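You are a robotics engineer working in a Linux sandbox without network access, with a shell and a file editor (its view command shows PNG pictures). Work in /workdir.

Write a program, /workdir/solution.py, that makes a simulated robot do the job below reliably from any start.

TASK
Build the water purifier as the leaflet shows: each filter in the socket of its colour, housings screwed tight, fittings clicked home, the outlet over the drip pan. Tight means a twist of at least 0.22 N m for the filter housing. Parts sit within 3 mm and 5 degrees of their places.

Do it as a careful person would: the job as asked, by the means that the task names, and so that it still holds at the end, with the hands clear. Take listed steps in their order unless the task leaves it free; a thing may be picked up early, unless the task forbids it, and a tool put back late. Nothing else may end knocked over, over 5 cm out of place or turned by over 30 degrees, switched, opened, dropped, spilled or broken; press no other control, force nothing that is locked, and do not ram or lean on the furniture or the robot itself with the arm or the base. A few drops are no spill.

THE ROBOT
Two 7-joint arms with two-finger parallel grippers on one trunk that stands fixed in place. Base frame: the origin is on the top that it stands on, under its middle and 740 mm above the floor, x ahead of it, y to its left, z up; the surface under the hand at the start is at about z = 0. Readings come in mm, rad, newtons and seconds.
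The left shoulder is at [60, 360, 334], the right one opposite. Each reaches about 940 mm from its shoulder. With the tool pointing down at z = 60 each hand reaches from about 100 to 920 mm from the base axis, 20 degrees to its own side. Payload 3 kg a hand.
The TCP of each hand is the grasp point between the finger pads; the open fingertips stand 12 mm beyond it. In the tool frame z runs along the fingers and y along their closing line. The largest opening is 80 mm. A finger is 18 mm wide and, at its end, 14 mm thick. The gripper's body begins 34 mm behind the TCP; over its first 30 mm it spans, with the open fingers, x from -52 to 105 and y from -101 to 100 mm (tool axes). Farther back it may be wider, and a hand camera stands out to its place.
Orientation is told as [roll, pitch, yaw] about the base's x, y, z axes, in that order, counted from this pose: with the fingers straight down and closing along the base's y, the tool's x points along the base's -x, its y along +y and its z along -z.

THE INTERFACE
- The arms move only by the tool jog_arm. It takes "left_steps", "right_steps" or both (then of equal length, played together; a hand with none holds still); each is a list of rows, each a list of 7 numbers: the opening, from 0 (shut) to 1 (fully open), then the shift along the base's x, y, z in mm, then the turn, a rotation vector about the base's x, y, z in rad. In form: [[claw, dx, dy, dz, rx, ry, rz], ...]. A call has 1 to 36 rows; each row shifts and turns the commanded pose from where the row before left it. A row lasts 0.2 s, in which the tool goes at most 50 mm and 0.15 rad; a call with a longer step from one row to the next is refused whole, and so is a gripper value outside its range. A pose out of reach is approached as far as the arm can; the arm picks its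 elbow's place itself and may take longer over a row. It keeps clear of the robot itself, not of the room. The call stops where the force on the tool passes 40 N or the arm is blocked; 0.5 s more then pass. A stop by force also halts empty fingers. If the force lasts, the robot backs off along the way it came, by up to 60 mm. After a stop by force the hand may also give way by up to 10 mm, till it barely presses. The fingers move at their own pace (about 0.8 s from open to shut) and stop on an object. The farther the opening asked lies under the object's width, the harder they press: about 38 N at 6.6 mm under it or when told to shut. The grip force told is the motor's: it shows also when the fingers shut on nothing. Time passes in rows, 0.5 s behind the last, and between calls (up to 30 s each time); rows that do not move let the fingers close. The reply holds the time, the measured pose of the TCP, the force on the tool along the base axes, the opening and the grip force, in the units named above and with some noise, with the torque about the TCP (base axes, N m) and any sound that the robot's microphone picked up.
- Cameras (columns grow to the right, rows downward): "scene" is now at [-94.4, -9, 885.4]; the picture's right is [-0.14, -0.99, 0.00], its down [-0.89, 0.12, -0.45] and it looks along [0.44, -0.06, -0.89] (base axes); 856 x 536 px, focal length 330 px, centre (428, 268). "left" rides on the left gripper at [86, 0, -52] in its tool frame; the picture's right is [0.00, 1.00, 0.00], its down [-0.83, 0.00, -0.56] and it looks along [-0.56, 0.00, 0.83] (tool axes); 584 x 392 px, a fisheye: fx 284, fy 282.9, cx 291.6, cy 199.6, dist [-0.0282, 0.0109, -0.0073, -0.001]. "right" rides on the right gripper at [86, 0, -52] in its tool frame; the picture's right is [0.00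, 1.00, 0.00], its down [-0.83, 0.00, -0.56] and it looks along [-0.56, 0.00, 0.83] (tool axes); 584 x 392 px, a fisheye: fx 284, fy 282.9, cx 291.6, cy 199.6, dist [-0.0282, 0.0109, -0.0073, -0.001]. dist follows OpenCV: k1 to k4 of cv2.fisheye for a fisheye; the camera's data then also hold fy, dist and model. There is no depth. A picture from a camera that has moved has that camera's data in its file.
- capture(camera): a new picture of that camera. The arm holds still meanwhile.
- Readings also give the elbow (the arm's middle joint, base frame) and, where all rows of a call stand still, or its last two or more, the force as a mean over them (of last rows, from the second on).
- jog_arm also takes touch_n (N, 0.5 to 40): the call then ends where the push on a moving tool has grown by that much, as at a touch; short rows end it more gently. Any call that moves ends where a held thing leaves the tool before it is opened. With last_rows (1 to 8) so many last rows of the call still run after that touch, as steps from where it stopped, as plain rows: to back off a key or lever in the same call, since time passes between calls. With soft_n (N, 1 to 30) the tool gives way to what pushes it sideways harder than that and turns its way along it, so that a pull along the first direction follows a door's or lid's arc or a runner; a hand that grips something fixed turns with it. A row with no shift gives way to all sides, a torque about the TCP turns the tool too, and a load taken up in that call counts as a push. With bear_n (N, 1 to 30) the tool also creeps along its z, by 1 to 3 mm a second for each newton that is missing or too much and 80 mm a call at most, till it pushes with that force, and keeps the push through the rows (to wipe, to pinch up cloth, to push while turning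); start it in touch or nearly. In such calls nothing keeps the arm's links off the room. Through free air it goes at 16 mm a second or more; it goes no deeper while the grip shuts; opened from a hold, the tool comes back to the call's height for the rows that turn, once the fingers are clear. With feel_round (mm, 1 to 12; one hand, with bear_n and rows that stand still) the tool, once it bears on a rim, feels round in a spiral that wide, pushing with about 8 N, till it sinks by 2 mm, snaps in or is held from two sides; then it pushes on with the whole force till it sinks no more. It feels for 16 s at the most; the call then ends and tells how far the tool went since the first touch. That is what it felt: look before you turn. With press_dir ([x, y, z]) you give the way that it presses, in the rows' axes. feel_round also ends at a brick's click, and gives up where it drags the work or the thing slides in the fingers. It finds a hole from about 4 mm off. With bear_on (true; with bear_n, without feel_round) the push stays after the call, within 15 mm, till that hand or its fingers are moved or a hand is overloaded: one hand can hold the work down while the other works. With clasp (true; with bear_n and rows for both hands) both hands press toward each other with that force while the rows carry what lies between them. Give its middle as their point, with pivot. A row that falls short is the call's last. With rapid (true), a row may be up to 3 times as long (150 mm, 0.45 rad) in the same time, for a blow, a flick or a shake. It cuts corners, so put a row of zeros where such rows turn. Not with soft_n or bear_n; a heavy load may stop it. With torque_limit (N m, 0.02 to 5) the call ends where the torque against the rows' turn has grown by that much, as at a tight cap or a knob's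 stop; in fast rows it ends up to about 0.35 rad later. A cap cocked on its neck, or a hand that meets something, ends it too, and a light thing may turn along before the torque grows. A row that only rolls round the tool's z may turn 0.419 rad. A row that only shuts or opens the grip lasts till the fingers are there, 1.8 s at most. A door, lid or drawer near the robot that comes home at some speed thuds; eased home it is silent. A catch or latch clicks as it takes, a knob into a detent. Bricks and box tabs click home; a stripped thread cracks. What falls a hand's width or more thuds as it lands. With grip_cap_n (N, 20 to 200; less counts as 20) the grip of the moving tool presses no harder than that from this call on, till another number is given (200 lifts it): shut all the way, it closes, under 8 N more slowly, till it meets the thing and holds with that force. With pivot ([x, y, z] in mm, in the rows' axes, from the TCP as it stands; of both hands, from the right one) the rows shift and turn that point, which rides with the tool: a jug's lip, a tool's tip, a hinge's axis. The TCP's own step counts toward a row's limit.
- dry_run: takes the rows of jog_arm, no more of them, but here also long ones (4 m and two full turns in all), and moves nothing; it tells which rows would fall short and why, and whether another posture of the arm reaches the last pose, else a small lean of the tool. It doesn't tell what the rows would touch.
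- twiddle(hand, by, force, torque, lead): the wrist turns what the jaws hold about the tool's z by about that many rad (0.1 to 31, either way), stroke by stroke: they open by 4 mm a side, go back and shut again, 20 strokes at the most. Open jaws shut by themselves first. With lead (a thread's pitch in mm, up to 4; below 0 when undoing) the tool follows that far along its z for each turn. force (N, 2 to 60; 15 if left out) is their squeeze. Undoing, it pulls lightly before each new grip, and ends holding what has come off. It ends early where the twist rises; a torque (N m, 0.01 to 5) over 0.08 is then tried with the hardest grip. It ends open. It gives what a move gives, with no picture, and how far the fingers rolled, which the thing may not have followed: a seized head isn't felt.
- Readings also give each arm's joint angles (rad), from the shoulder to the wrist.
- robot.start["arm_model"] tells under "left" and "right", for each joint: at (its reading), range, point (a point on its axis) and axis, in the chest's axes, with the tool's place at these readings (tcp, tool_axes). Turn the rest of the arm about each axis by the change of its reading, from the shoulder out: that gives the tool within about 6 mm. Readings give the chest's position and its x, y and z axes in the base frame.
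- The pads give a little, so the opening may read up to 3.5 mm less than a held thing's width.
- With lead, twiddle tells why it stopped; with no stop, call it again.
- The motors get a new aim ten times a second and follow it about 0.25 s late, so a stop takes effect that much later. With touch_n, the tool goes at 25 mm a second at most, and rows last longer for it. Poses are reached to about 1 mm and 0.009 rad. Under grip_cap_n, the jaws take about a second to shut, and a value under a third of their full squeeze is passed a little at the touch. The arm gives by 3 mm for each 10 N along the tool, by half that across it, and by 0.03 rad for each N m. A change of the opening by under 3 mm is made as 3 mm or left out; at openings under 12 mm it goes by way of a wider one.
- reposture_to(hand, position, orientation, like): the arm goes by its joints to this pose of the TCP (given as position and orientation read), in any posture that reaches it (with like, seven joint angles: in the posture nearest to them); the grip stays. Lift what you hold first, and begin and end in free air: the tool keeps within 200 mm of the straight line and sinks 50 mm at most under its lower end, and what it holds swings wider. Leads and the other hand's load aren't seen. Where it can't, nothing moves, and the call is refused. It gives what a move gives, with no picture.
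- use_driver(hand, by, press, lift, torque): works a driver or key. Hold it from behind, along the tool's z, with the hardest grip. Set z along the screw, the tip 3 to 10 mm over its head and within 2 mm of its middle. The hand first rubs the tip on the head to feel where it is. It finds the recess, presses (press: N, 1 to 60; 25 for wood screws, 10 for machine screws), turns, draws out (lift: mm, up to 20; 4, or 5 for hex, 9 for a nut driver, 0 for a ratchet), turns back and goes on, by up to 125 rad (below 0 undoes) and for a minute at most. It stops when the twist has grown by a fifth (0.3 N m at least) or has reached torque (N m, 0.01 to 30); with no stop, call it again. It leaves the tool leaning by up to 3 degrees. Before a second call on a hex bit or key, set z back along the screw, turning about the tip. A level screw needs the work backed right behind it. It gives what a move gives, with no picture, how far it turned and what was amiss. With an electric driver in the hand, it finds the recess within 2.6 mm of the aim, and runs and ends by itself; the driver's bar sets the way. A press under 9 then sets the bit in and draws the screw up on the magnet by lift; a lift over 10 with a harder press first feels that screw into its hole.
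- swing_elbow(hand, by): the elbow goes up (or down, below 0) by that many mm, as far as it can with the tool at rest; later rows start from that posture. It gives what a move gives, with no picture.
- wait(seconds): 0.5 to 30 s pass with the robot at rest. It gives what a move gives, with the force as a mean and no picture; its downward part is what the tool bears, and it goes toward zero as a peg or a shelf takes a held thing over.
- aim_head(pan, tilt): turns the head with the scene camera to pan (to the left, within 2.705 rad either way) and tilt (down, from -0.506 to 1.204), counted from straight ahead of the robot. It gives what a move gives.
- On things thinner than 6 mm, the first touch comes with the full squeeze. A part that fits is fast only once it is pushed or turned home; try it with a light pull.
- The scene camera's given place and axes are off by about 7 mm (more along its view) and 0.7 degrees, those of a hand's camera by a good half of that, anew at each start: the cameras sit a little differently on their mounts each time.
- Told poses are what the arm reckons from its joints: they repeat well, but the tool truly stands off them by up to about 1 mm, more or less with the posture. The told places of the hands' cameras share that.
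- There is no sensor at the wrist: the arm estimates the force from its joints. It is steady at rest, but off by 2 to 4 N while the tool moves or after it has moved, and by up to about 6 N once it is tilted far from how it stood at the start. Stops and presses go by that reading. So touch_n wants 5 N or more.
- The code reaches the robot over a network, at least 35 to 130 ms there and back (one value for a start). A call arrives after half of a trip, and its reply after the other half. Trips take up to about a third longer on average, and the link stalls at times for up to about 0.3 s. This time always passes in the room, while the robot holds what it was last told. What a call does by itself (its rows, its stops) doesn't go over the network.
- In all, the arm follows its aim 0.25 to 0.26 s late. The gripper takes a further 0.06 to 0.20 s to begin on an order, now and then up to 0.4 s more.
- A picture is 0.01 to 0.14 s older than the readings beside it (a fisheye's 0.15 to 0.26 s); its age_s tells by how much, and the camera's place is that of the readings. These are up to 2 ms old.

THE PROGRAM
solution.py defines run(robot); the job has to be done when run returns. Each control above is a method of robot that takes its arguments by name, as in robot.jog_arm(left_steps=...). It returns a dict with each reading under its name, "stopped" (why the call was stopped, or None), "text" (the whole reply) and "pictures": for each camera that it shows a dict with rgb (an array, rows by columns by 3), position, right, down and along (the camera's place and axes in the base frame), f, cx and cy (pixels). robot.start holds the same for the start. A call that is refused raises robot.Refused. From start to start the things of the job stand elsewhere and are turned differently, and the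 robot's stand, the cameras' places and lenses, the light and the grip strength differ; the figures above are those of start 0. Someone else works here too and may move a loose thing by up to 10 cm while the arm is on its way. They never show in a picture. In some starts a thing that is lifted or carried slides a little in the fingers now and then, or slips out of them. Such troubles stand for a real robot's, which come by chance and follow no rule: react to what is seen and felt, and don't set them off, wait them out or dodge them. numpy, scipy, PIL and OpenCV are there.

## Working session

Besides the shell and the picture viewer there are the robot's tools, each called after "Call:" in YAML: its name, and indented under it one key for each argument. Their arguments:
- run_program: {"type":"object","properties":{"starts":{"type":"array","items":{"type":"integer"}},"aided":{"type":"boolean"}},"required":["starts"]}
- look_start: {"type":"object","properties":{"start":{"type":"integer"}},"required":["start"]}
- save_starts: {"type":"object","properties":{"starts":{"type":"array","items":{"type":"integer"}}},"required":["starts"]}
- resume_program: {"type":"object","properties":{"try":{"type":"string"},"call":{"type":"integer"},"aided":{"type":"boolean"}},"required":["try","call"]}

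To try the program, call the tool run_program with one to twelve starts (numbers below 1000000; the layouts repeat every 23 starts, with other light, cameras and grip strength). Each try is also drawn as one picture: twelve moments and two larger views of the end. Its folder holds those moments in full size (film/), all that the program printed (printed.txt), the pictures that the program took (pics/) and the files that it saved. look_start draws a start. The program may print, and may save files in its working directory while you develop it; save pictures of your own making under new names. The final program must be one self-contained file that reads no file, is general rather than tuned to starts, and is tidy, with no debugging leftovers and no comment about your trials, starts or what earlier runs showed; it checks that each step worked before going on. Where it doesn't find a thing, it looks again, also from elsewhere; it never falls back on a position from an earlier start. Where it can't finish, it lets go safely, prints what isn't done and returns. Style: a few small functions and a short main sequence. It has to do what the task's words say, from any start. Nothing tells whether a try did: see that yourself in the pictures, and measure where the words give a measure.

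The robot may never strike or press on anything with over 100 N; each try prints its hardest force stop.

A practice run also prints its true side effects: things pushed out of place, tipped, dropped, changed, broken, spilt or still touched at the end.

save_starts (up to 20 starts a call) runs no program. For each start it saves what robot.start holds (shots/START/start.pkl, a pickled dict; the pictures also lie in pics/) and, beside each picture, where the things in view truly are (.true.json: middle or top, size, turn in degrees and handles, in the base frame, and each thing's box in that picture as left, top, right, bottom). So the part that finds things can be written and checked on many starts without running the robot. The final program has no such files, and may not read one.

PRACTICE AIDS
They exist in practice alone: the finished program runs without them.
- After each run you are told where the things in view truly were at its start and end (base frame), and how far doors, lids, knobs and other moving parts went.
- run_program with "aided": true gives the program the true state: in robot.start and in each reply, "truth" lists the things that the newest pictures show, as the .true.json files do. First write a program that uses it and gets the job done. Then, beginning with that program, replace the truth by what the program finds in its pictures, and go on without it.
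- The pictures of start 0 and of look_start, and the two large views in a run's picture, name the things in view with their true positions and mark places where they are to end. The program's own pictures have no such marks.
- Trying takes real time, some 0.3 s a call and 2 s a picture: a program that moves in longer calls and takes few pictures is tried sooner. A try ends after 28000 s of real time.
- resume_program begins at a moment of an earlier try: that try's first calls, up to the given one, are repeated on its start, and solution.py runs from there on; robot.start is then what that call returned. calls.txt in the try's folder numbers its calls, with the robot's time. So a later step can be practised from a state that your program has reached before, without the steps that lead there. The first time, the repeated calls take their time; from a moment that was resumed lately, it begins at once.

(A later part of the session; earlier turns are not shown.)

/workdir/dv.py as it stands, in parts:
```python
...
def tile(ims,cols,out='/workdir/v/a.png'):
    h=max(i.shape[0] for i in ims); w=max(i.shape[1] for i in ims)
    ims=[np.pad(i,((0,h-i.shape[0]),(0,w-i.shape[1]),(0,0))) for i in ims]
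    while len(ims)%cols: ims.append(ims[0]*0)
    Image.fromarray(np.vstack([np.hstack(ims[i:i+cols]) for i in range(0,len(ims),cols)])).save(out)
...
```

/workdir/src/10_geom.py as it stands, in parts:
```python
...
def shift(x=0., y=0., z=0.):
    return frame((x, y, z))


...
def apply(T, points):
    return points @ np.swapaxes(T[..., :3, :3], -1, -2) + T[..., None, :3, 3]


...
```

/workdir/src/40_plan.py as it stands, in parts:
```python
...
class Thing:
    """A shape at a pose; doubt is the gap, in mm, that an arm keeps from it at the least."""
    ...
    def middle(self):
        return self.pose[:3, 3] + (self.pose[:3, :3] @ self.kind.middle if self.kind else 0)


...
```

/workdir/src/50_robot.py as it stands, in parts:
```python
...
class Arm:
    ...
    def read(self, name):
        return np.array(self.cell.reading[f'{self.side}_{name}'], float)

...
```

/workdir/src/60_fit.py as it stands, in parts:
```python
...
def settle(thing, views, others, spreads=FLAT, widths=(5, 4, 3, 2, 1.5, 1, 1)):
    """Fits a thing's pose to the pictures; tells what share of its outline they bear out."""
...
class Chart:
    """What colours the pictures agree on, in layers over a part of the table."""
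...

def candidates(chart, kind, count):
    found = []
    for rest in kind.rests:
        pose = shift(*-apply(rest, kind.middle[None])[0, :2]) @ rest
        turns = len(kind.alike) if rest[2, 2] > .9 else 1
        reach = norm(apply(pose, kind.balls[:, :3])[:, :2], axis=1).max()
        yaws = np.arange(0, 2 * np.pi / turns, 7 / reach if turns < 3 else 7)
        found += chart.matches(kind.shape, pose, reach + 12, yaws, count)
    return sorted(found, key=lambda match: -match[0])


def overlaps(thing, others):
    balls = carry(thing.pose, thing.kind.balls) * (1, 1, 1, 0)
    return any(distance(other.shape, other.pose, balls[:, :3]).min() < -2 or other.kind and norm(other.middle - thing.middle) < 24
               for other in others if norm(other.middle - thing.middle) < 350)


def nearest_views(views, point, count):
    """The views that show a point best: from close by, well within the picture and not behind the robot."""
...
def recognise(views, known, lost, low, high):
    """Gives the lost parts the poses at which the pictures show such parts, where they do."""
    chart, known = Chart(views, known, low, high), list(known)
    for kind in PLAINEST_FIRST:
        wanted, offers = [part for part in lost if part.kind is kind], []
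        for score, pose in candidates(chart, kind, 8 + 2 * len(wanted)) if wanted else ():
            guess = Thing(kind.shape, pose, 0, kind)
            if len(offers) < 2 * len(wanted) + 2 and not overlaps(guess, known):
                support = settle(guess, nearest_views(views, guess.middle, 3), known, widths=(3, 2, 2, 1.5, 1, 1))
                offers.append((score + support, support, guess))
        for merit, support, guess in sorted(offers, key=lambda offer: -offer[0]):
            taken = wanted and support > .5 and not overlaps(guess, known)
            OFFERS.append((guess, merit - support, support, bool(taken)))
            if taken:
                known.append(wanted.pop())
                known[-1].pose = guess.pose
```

```bash
cd /workdir; cat >> t10.py <<'EOF'
print([(p6(g.pose)[:3]) for g,*_ in OFFERS if g.kind is OUTLET])
ch=Chart(V,F+[base,L],m[:2]-TABLE/2+20,m[:2]+TABLE/2-20)
print([(round(float(a),2),b[:3,3].round().tolist()) for a,b in candidates(ch,OUTLET,6)])
f=lambda k:u8(np.stack([ch.votes[k][...,WOOD]*.6+ch.votes[k][...,STEEL],ch.votes[k][...,STEEL]+ch.votes[k][...,WOOD]*.3,np.maximum(ch.votes[k][...,STEEL],ch.votes[k][...,BLUE])],-1)[::-1,::-1],255)
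tile([f(k) for k in(0,1,3,5)],4)
EOF
python t10.py 0 | tail -2
```

```text
[array([ 171.58, -379.86,    0.19]), array([ 167.73, -372.05,   -0.17]), array([ 173.98, -382.79,    0.31]), array([373.  , 299.63,   0.24])]
[(0.67, [171.0, -374.0, 0.0]), (0.65, [173.0, -374.0, 0.0]), (0.65, [170.0, -374.0, 0.0]), (0.64, [375.0, 300.0, 0.0]), (0.63, [169.0, -378.0, 0.0]), (0.63, [171.0, -380.0, 0.0]), (0.58, [380.0, 286.0, 20.0]), (0.55, [373.0, 284.0, 20.0]), (0.47, [374.0, 306.0, 20.0]), (0.47, [171.0, -363.0, 20.0]), (0.46, [165.0, -370.0, 20.0]), (0.45, [177.0, -372.0, 20.0]), (0.44, [509.0, -500.0, 20.0]), (0.43, [376.0, 288.0, 20.0]), (0.42, [171.0, -368.0, 20.0]), (0.41, [163.0, -380.0, 20.0]), (0.41, [487.0, -476.0, 20.0]), (0.4, [168.0, -389.0, 20.0])]
```

View /workdir/v/a.png

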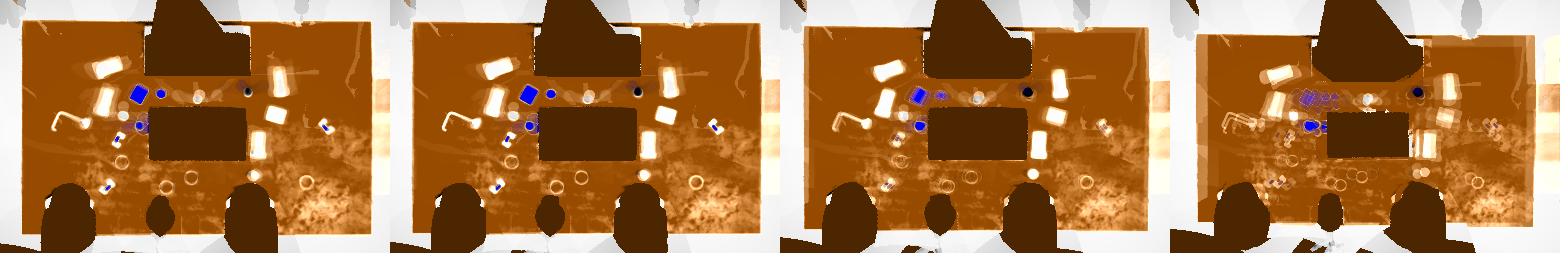

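```bash
cd /workdir; python - <<'EOF'
s=open('/workdir/src/60_fit.py').read()
a=s.index("def candidates("); b=s.index("def overlaps(")
s=s[:a]+'''def candidates(chart, kind, rest, count):
    pose = shift(*-apply(rest, kind.middle[None])[0, :2]) @ rest
    turns = len(kind.alike) if rest[2, 2] > .9 else 1
    reach = norm(apply(pose, kind.balls[:, :3])[:, :2], axis=1).max()
    return chart.matches(kind.shape, pose, reach + 12, np.arange(0, 2 * np.pi / turns, 7 / reach if turns < 3 else 7), count)


'''+s[b:]
a=s.index("        for score, pose in candidates("); b=s.index("        for merit, support, guess in sorted")
s=s[:a]+'''        for rest in kind.rests if wanted else ():
            matches = [(score, Thing(kind.shape, pose, 0, kind)) for score, pose in candidates(chart, kind, rest, 16)]
            for score, guess in [match for match in matches if not overlaps(match[1], known)][:2 * len(wanted) + 2]:
                if sum(merit > score + .9 for merit, _, _ in offers) < len(wanted):
                    support = settle(guess, nearest_views(views, guess.middle, 3), known, widths=(3, 2, 2, 1.5, 1, 1))
                    offers.append((score + support, support, guess))
'''+s[b:]
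open('/workdir/src/60_fit.py','w').write(s)
s=open('/workdir/t10.py').read(); s=s[:s.index("print([(p6(g.pose)")]; open('/workdir/t10.py','w').write(s)
EOF
python t10.py 0 | grep -E 'outlet|^19'
```

```text
   outlet *0.58+0.83 0.55+0.48 0.65+0.21 0.67+0.17 0.63+0.18 0.64+0.16
```

Call:
run_program:
  starts: [0,4,17]
  aided: true

```text
start 0: the program ran to its end; ended at 81 s after 69 calls; force stops 0; side effects: none; picture: runs/013_start0/film.png
truly, at the start (base frame, mm): purifier base middle [335.0, -150.0, 31.0], turned -90.0 degrees; gasket middle [222.0, 152.0, 4.0], turned 126.0 degrees; sediment filter middle [475.0, -150.0, 48.0], turned -61.0 degrees; gasket middle [162.0, -126.0, 4.0], turned -73.0 degrees; carbon filter middle [407.0, 145.0, 48.0], turned -2.0 degrees; gasket middle [123.0, -27.0, 4.0], turned 76.0 degrees; membrane filter middle [368.0, 82.0, 48.0], turned -120.0 degrees; gasket middle [143.0, -585.0, 4.0], turned 117.0 degrees; mineral filter middle [503.0, -351.0, 48.0], turned 84.0 degrees; drip pan middle [412.0, -464.0, 9.0], turned 74.0 degrees; drip grid middle [491.0, 84.0, 10.0], turned -29.0 degrees; filter housing middle [458.0, 217.0, 29.0], turned -17.0 degrees; filter housing middle [535.0, -479.0, 29.0], turned 6.0 degrees; filter housing middle [589.0, 202.0, 29.0], turned -70.0 degrees; filter housing middle [293.0, -397.0, 29.0], turned -3.0 degrees; pressure gauge middle [176.0, -374.0, 13.0], turned -160.0 degrees
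truly, at the end (base frame, mm): purifier base middle [335.0, -150.0, 31.0], turned -90.0 degrees; gasket middle [222.0, 152.0, 4.0], turned 126.0 degrees; sediment filter middle [475.0, -150.0, 48.0], turned -61.0 degrees; gasket middle [162.0, -126.0, 4.0], turned -73.0 degrees; carbon filter middle [407.0, 145.0, 48.0], turned -2.0 degrees; gasket middle [123.0, -27.0, 4.0], turned 76.0 degrees; membrane filter middle [368.0, 82.0, 48.0], turned -120.0 degrees; mineral filter middle [503.0, -351.0, 48.0], turned 84.0 degrees; drip pan middle [412.0, -464.0, 9.0], turned 74.0 degrees; drip grid middle [491.0, 84.0, 10.0], turned -29.0 degrees; filter housing middle [458.0, 217.0, 29.0], turned -17.0 degrees; filter housing middle [535.0, -479.0, 29.0], turned 6.0 degrees; filter housing middle [589.0, 202.0, 29.0], turned -70.0 degrees; filter housing middle [293.0, -397.0, 29.0], turned -3.0 degrees; pressure gauge middle [176.0, -374.0, 13.0], turned -160.0 degrees; flow knob middle [495.0, -4.0, 10.0], turned 88.0 degrees
table [ 365.  -137.5    0. ]
refused 0 it found no way there; nothing moved [ 0.14 -0.13  0.28  2.11  0.19  1.36  0.62] [ 0.  -0.9  0.   2.1  0.   1.3  0. ]
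refused 1 it found no way there; nothing moved [ 0.59 -0.1  -0.    1.75 -0.09  1.41 -0.05] [ 0.  -0.9  0.   2.1  0.   1.3  0. ]
base [ 335.07 -150.35    0.     -0.01   -0.04  -90.02] [array([-2.52,  3.68, -3.89,  0.23, -0.14,  0.51]), array([ 0.32,  2.24,  4.19, -0.17,  0.01, -0.02])]
leaflet [0.82 0.82 0.11 0.86 0.82 0.14]
end 81.0 lost [] weakest 0.60

start 4: the program ran to its end; ended at 86 s after 70 calls; force stops 0; side effects: none; picture: runs/013_start4/film.png
truly, at the start (base frame, mm): purifier base middle [330.0, 246.0, 31.0], turned -89.0 degrees; gasket middle [246.0, 776.0, 4.0], turned 65.0 degrees; sediment filter middle [459.0, -132.0, 48.0], turned -170.0 degrees; gasket middle [151.0, 244.0, 4.0], turned 134.0 degrees; carbon filter middle [383.0, 491.0, 48.0], turned 166.0 degrees; gasket middle [338.0, 635.0, 4.0], turned -111.0 degrees; membrane filter middle [451.0, 548.0, 48.0], turned -141.0 degrees; gasket middle [274.0, -36.0, 4.0], turned -178.0 degrees; mineral filter middle [419.0, -188.0, 48.0], turned 94.0 degrees; drip pan middle [505.0, 39.0, 9.0], turned 168.0 degrees; drip grid middle [509.0, 261.0, 10.0], turned 131.0 degrees; filter housing middle [528.0, 491.0, 29.0], turned -93.0 degrees; filter housing middle [502.0, 154.0, 29.0], turned 159.0 degrees; filter housing middle [479.0, 356.0, 29.0], turned -92.0 degrees; filter housing middle [567.0, -154.0, 29.0], turned -57.0 degrees; pressure gauge middle [145.0, 59.0, 13.0], turned -162.0 degrees
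truly, at the end (base frame, mm): purifier base middle [330.0, 246.0, 31.0], turned -89.0 degrees; gasket middle [246.0, 776.0, 4.0], turned 65.0 degrees; sediment filter middle [459.0, -132.0, 48.0], turned -170.0 degrees; gasket middle [151.0, 244.0, 4.0], turned 134.0 degrees; carbon filter middle [383.0, 491.0, 48.0], turned 166.0 degrees; gasket middle [338.0, 635.0, 4.0], turned -111.0 degrees; membrane filter middle [451.0, 548.0, 48.0], turned -141.0 degrees; gasket middle [274.0, -36.0, 4.0], turned -178.0 degrees; mineral filter middle [419.0, -188.0, 48.0], turned 94.0 degrees; drip pan middle [505.0, 39.0, 9.0], turned 168.0 degrees; drip grid middle [509.0, 261.0, 10.0], turned 131.0 degrees; filter housing middle [528.0, 491.0, 29.0], turned -93.0 degrees; filter housing middle [502.0, 154.0, 29.0], turned 159.0 degrees; filter housing middle [479.0, 356.0, 29.0], turned -92.0 degrees; pressure gauge middle [145.0, 59.0, 13.0], turned -162.0 degrees; flow knob middle [511.0, 615.0, 10.0], turned 168.0 degrees
table [370.  257.5   0. ]
refused 0 it found no way there; nothing moved [ 0.43 -0.2   0.23  2.68 -0.26  1.04 -0.48] [ 0.  -0.9  0.   2.1  0.   1.3  0. ]
base [329.45 245.93  -0.1   -0.01  -0.03 -89.33] [array([ 3.22,  0.78,  4.07, -0.21, -0.28,  0.25]), array([-2.59,  0.24,  5.09, -0.25, -0.2 ,  0.05])]
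leaflet [0.8  0.13 0.8  0.15 0.05 0.8 ]
end 86.0 lost ['drip pan'] weakest 0.52

start 17: the program ran to its end; ended at 79 s after 71 calls; force stops 0; side effects: none; picture: runs/013_start17/film.png
truly, at the start (base frame, mm): purifier base middle [235.0, 7.0, 31.0], turned -82.0 degrees; gasket middle [190.0, 287.0, 4.0], turned 2.0 degrees; sediment filter middle [546.0, -414.0, 48.0], turned 121.0 degrees; gasket middle [255.0, -455.0, 4.0], turned -30.0 degrees; carbon filter middle [276.0, 393.0, 48.0], turned -73.0 degrees; gasket middle [430.0, 170.0, 4.0], turned -79.0 degrees; membrane filter middle [496.0, 3.0, 48.0], turned 95.0 degrees; gasket middle [442.0, -346.0, 4.0], turned -57.0 degrees; mineral filter middle [434.0, -464.0, 48.0], turned 95.0 degrees; drip pan middle [383.0, -258.0, 9.0], turned 9.0 degrees; drip grid middle [436.0, 90.0, 10.0], turned 88.0 degrees; filter housing middle [347.0, 281.0, 29.0], turned 22.0 degrees; filter housing middle [571.0, -297.0, 29.0], turned -166.0 degrees; filter housing middle [475.0, 354.0, 29.0], turned -96.0 degrees; filter housing middle [474.0, -74.0, 29.0], turned 4.0 degrees; pressure gauge middle [190.0, -259.0, 13.0], turned -168.0 degrees
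truly, at the end (base frame, mm): purifier base middle [235.0, 7.0, 31.0], turned -82.0 degrees; gasket middle [190.0, 287.0, 4.0], turned 2.0 degrees; sediment filter middle [546.0, -414.0, 48.0], turned 121.0 degrees; carbon filter middle [276.0, 393.0, 48.0], turned -73.0 degrees; gasket middle [430.0, 170.0, 4.0], turned -79.0 degrees; membrane filter middle [496.0, 3.0, 48.0], turned 95.0 degrees; gasket middle [442.0, -346.0, 4.0], turned -57.0 degrees; mineral filter middle [434.0, -464.0, 48.0], turned 95.0 degrees; drip pan middle [383.0, -258.0, 9.0], turned 9.0 degrees; drip grid middle [436.0, 90.0, 10.0], turned 88.0 degrees; filter housing middle [347.0, 281.0, 29.0], turned 22.0 degrees; filter housing middle [475.0, 354.0, 29.0], turned -96.0 degrees; filter housing middle [474.0, -74.0, 29.0], turned 4.0 degrees; pressure gauge middle [190.0, -259.0, 13.0], turned -168.0 degrees; flow knob middle [622.0, 366.0, 10.0], turned 86.0 degrees; outlet pipe middle [591.0, 533.0, 13.0], turned -70.0 degrees
refused 0 it found no way there; nothing moved [-0.05 -0.39  0.02  2.18  0.01  1.36 -0.03] [ 0.  -0.9  0.   2.1  0.   1.3  0. ]
table [365.   5.   0.]
refused 1 it found no way there; nothing moved [ 0.42 -0.22  0.18  1.99 -0.1   1.42  0.  ] [ 0.  -0.9  0.   2.1  0.   1.3  0. ]
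base [235.35   7.06   0.01   0.01  -0.03 -82.44] [array([ 3.84, -0.78, -1.61, -0.02,  0.13,  0.31]), array([ 0.93,  3.52, -0.05,  0.05, -0.29,  0.02])]
leaflet [0.74 0.74 0.18 0.74 0.34 0.28]
end 79.3 lost ['drip pan'] weakest 0.60
```

```bash
cd /workdir && ls && wc -l src/*.py && cat src/00_head.py src/05_dev.py src/10_geom.py src/20_arm.py
```

```text
__pycache__
dev.py
dv.py
fake.py
kin.py
mont.py
old
ortho.py
pics
pk.py
runs
shots
solution.py
src
start0
t1.py
t10.py
t2.py
t3.py
t4.py
t5.py
t6.py
t7.py
t8.py
t9.py
tmp
v
xlib.py
   11 src/00_head.py
   16 src/05_dev.py
  116 src/10_geom.py
  110 src/20_arm.py
   97 src/30_kit.py
   99 src/35_view.py
  113 src/40_plan.py
  122 src/50_robot.py
  202 src/60_fit.py
  114 src/70_survey.py
 1000 total
import itertools

import cv2
import numpy as np
from numpy.linalg import inv, norm
from scipy.spatial.distance import cdist
from scipy.spatial.transform import Rotation


class Trouble(Exception):
    """A step did not go as planned."""
import pickle
COUNT = [0]
def log(*a): print(*a, flush=True)
def dump(cell, name, reply, balls):
    COUNT[0] += 1
    pickle.dump(dict(name=name, reply=reply, balls=balls, reading=cell.reading), open(f'p{COUNT[0]:03d}.pkl', 'wb'))
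OFFERS = []
def p6(T): return np.r_[T[:3, 3], np.degrees(rotvec(T))]
def save(cell, name='state.pkl'):
    pickle.dump(dict(middle=cell.middle, base=cell.base.pose, leaflet=cell.fixtures[-1].pose, parts=[(p.pose, p.seat) for p in cell.parts],
                     cams={n: (c.mount, c.woods) for n, c in cell.cameras.items()}), open(name, 'wb'))
def load(cell, name):
    s = pickle.load(open(name, 'rb')); cell.middle = s['middle']; cell.base = Thing(BASE, s['base'], 1.5); cell.bounds.append(walls(cell.middle))
    cell.fixtures.append(Thing(LEAFLET, s['leaflet'], 6)); cell.parts = [Thing(k.shape, p, 3, k) for k, (p, _) in zip(KIT, s['parts'])]
    for p, (_, seat) in zip(cell.parts, s['parts']): p.seat = seat
    for n, (m, w) in s['cams'].items(): cell.cameras[n].mount, cell.cameras[n].woods = m, w
# ---------------------------------------------------------------- frames

def rot(axis, angle):
    """Rotation matrices about x, y or z (0, 1, 2), for one angle or an array of them."""
    angle = np.asarray(angle, float)
    R = np.zeros(angle.shape + (3, 3))
    j, k = (axis + 1) % 3, (axis + 2) % 3
    R[..., axis, axis] = 1
    R[..., j, j] = R[..., k, k] = np.cos(angle)
    R[..., k, j], R[..., j, k] = np.sin(angle), -np.sin(angle)
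    return R


def frame(p=(0, 0, 0), R=np.eye(3)):
    p, R = np.asarray(p, float), np.asarray(R, float)
    T = np.zeros(np.broadcast_shapes(p.shape[:-1], R.shape[:-2]) + (4, 4))
    T[..., :3, :3], T[..., :3, 3], T[..., 3, 3] = R, p, 1
    return T


def shift(x=0., y=0., z=0.):
    return frame((x, y, z))


def turn(axis, angle):
    return frame(R=rot(axis, angle))


def nudge(v):
    """The frame of a shift and a rotation vector, six numbers."""
    return frame(v[:3], cv2.Rodrigues(np.array(v[3:6], float))[0])


def rotvec(R):
    return Rotation.from_matrix(R[..., :3, :3]).as_rotvec()


def apply(T, points):
    return points @ np.swapaxes(T[..., :3, :3], -1, -2) + T[..., None, :3, 3]


def unit(v):
    return v / (norm(v, axis=-1, keepdims=True) + 1e-12)


# ---------------------------------------------------------------- shapes

class Solid:
    """A box or a turned body: its distance field, and samples of its edges.

    An edge sample is a row of point, tangent, the normals of the two faces, and a flag for a sharp crease."""

    def __init__(self, colour, at, half, bore, edges, profile=None):
        self.colour, self.at, self.half, self.bore, self.profile = colour, at, np.array(half, float), bore, profile
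        self.inverse = inv(at)
        self.edges = np.hstack([apply(at, edges[:, :3])]
                               + [edges[:, k:k + 3] @ at[:3, :3].T for k in (3, 6, 9)] + [edges[:, 12:]])

    def distance(self, points):
        p = apply(self.inverse, points)
        d = np.abs(p) - self.half
        if self.profile is not None:
            r = np.hypot(p[..., 0], p[..., 1])
            outer = r - np.interp(p[..., 2], self.profile[:, 1], self.profile[:, 0])
            d = np.stack([np.maximum(outer, self.bore - r) if self.bore else outer, d[..., 2]], -1)
        return norm(np.maximum(d, 0), axis=-1) + np.minimum(d.max(-1), 0)


def line_samples(a, b, n1, n2, sharp, step):
    count = max(1, round(norm(b - a) / step))
    points = a + np.outer((np.arange(count) + .5) / count, b - a)
    return np.hstack([points, np.tile([*unit(b - a), *n1, *n2, sharp], (count, 1))])


def box(colour, low, high, at=np.eye(4), step=2.):
    half, axes, edges = np.subtract(high, low) / 2, np.eye(3), []
    for i, s, t in itertools.product(range(3), (-1, 1), (-1, 1)):
        n1, n2 = s * axes[i - 1], t * axes[i - 2]
        middle, along = (n1 + n2) * half, axes[i] * half
        edges.append(line_samples(middle - along, middle + along, n1, n2, 1, step))
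    return Solid(colour, at @ frame(np.add(low, high) / 2), half, 0, np.vstack(edges))


def lathe(colour, profile, at=np.eye(4), bore=0., step=2.):
    """A body turned about z from its outline: (radius, z) pairs from bottom to top."""
    profile = np.array(profile, float)
    middle = (profile[0, 1] + profile[-1, 1]) / 2
    profile[:, 1] -= middle
    loop = np.array([(r, 0, z) for r, z in [(bore, profile[0, 1]), *profile, (bore, profile[-1, 1])]])
    normals = np.cross([0, 1, 0], unit(np.roll(loop, -1, 0) - loop))
    facets = max(24, 2 * round(np.pi * profile[:, 0].max() / step))
    half_facet, edges = rot(2, np.pi / facets), []
    for i, (corner, n, before) in enumerate(zip(loop, normals, np.roll(normals, 1, 0))):
        if corner[0] > 0:
            edges.append([[*corner, 0, 1, 0, *before, *n, before @ n < .5]])
            if 0 < i < len(profile) and abs(n[2]) < .9:
                edges.append(line_samples(corner, loop[i + 1], half_facet @ n, n @ half_facet, 0, step))
    edges = np.vstack(edges)
    round_about = [np.hstack([(edges[:, :12].reshape(-1, 4, 3) @ R.T).reshape(-1, 12), edges[:, 12:]])
                   for R in rot(2, np.arange(facets) * 2 * np.pi / facets)]
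    radius = profile[:, 0].max()
    half = (radius, radius, profile[-1, 1])
    return Solid(colour, at @ shift(z=middle), half, bore, np.vstack(round_about), profile)


def rod(colour, a, b, radius):
    along = np.subtract(b, a)
    R = Rotation.align_vectors([along], [[0, 0, 1]])[0].as_matrix()
    return lathe(colour, [(radius, 0), (radius, norm(along))], frame(a, R))


def distance(shape, pose, points):
    """From the points to the nearest solid of a shape (a list of solids) that stands at pose."""
    local = apply(inv(pose), points)
    return np.min([solid.distance(local) for solid in shape], axis=0)



# ---------------------------------------------------------------- the arms' build

LIMITS = np.array([[-2.862, -1.727, -2.862, .105, -2.862, -.575, -3.647],
                   [2.862, 1.727, 2.862, 3.036, 2.862, 3.124, 2.076]])
SHOULDER, UPPER_ARM, FOREARM, HAND = np.array([(60, -360, 334), (82.5, 0, 316), (-82.5, 0, 384), (-88, 0, 207)])
MIRROR = {'right': np.eye(4), 'left': np.diag([1., -1, 1, 1])}
DOWN = np.diag([-1., 1, -1, 1])
EASY = np.array([0, 0, 0, 2., 0, 1.1, 0])
PARKED = np.array([0, -.9, 0, 2.1, 0, 1.3, 0])
LINK_BALLS = [np.array(balls, float) for balls in (
    [(0, 0, -160, 66), (0, 0, -90, 66), (0, 62, 0, 68), (0, -62, 0, 68)],
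    [(0, 0, 70, 68), (0, 0, 150, 64)],
    [(0, 0, 215, 62), (45, 0, 275, 66), (82.5, 52, 316, 62), (82.5, -52, 316, 62)],
    [(-50, 0, 50, 66), (-82.5, 0, 105, 60)],
    [(0, 0, -230, 58), (0, 35, -175, 50), (0, 75, -125, 38), (0, 88, -70, 40), (0, 80, 0, 54), (0, 30, 0, 54)],
    [(0, 0, 0, 52), (-45, 0, 0, 52), (-88, 0, -38, 48), (-88, 0, 20, 48), (-88, 0, 70, 48)])]


def link_frames(side, q):
    """The frames of the six links and of the tool, for one posture or a stack of them."""
    R = list(itertools.accumulate((rot(2 - i % 2, q[..., i]) for i in range(7)), np.matmul))
    elbow = SHOULDER + R[2] @ UPPER_ARM
    wrist = elbow + R[3] @ FOREARM
    origins = [SHOULDER, SHOULDER, SHOULDER, elbow, wrist, wrist, wrist + R[5] @ HAND]
    frames = [MIRROR[side] @ frame(p, axes) for p, axes in zip(origins, R)]
    return frames[:6], frames[6] @ MIRROR[side]


def postures(side, tools, steps=48):
    """All postures for a stack of tool poses, found by stepping the last joint, and the pose that each is for."""
    tools = MIRROR[side] @ tools @ MIRROR[side]
    index = np.repeat(np.arange(len(tools)), steps)
    q7 = np.tile(np.linspace(*LIMITS[:, 6], steps), len(tools))
    R6 = tools[index, :3, :3] @ rot(2, -q7)
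    v = np.einsum('nji,nj->ni', R6, SHOULDER - tools[index, :3, 3]) + HAND
    a, b = norm(UPPER_ARM), norm(FOREARM)
    with np.errstate(invalid='ignore'):
        q4 = np.arccos(((v ** 2).sum(1) - a * a - b * b) / (2 * a * b))
        q4 += np.arctan2(UPPER_ARM[0], UPPER_ARM[2]) - np.arctan2(FOREARM[0], FOREARM[2])
        u = -FOREARM - rot(1, -q4) @ UPPER_ARM
        spread = np.arccos(u[:, 2] / np.hypot(v[:, 0], v[:, 2]))
    found = []
    for bend in (spread, -spread):
        q6 = (np.arctan2(-v[:, 0], v[:, 2]) + bend + 1.8) % (2 * np.pi) - 1.8
        k = np.flatnonzero((q6 > LIMITS[0, 5]) & (q6 < LIMITS[1, 5]))
        w = np.einsum('nij,nj->ni', rot(1, q6[k]), v[k])
        q5 = np.angle(u[k, 0] * (w[:, 0] - 1j * w[:, 1]))
        R = R6[k] @ rot(1, -q6[k]) @ rot(2, -q5) @ rot(1, -q4[k])
        for s in (1, -1):
            q1, q3 = np.arctan2(s * R[:, 1, 2], s * R[:, 0, 2]), np.arctan2(s * R[:, 2, 1], -s * R[:, 2, 0])
            found.append(np.c_[q1, s * np.arccos(R[:, 2, 2].clip(-1, 1)), q3, q4[k], q5, q6[k], q7[k], index[k]])
    found = np.vstack(found)
    found = found[leeway(found[:, :7]) > .03]
    return found[:, :7], found[:, 7].astype(int)


def leeway(q):
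    return np.minimum(q - LIMITS[0], LIMITS[1] - q).min(-1)


def strain(q):
    """How awkward postures are: far from the easy one, near a joint's end or nearly stretched out."""
    return ((q - EASY) ** 2 @ [.1, .1, .25, .05, .15, .1, .05] + 30 * np.maximum(0, .35 - leeway(q)) ** 2
            + 20 * np.maximum(0, .9 - q[..., 3]) ** 2)


def hand_balls(opening):
    """Balls (x, y, z, radius) that fill the hand, in the tool frame."""
    grid, y = itertools.product, opening / 2
    fingers = [(x, side * (y + out), z, r) for side in (-1, 1) for xs, outs, z, r in (
        ((-7, 7), (2, 12), 10, 2), ((0,), (7,), 0, 9), ((0,), (10,), -14, 12), ((0,), (13,), -28, 13))
        for x, out in grid(xs, outs)]
    body = [*grid((-10, 10), np.linspace(-91, 91, 13), [-44], [10]), *grid([0], np.linspace(-80, 80, 7), [-62], [23]),
            *grid([0], np.linspace(-76, 76, 5), [-86], [28]), (0, 0, -122, 46), *grid([0], (-62, 62), [-128], [30])]
    plug = [*grid([-48], (-13, 13), (-49, -77), [4]), (-36, 0, -63, 18)]
    camera = [(x, s, z, 3) for (x, z), s in grid(((102, -62), (92, -49), (78, -59), (88, -73)), (-10, 10))]
    return np.array(fingers + body + plug + camera + [(90, 0, -61, 14), (64, 0, -74, 12), (42, 0, -80, 12)], float)


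def carry(T, balls):
    centres = apply(T, balls[:, :3])
    return np.concatenate([centres, np.broadcast_to(balls[:, 3:], centres.shape[:-1] + (1,))], -1)


def arm_balls(side, q, in_hand):
    """The balls of the links, from the shoulder out, and of the hand with its load."""
    links, tool = link_frames(side, q)
    return [carry(T, balls) for T, balls in zip(links, LINK_BALLS)] + [carry(tool, in_hand)]


def ball_gap(a, b):
    a, b = a[..., None, :], b[..., None, :, :]
    return (norm(a[..., :3] - b[..., :3], axis=-1) - a[..., 3] - b[..., 3]).min((-1, -2))


def follow(side, q, tools):
    """The postures nearest to q that reach the tool poses, and whether they do."""
    goal = MIRROR[side] @ tools @ MIRROR[side]
    for _ in range(8):
        links, tool = link_frames('right', q)
        axes = np.stack([T[..., :3, 2 - i % 2] for i, T in enumerate(links + [tool])], -2)
        levers = np.stack([(tool - T)[..., :3, 3] for T in links + [tool]], -2)
        J = np.concatenate([np.cross(axes, levers) / 300, axes], -1)
        miss = np.concatenate([(goal - tool)[..., :3, 3] / 300, rotvec(goal @ inv(tool))], -1)
        yielding = J * np.clip(np.minimum(q - LIMITS[0], LIMITS[1] - q) / .4, .02, 1)[..., None] ** 2
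        step = yielding @ np.linalg.solve(np.swapaxes(J, -1, -2) @ yielding + 1e-5 * np.eye(6), miss[..., None])
        q = q + step[..., 0] / np.maximum(1, 2 * np.abs(step).max(-2))
    return q, (norm(miss, axis=-1) < 1e-3) & (leeway(q) > .02)
```

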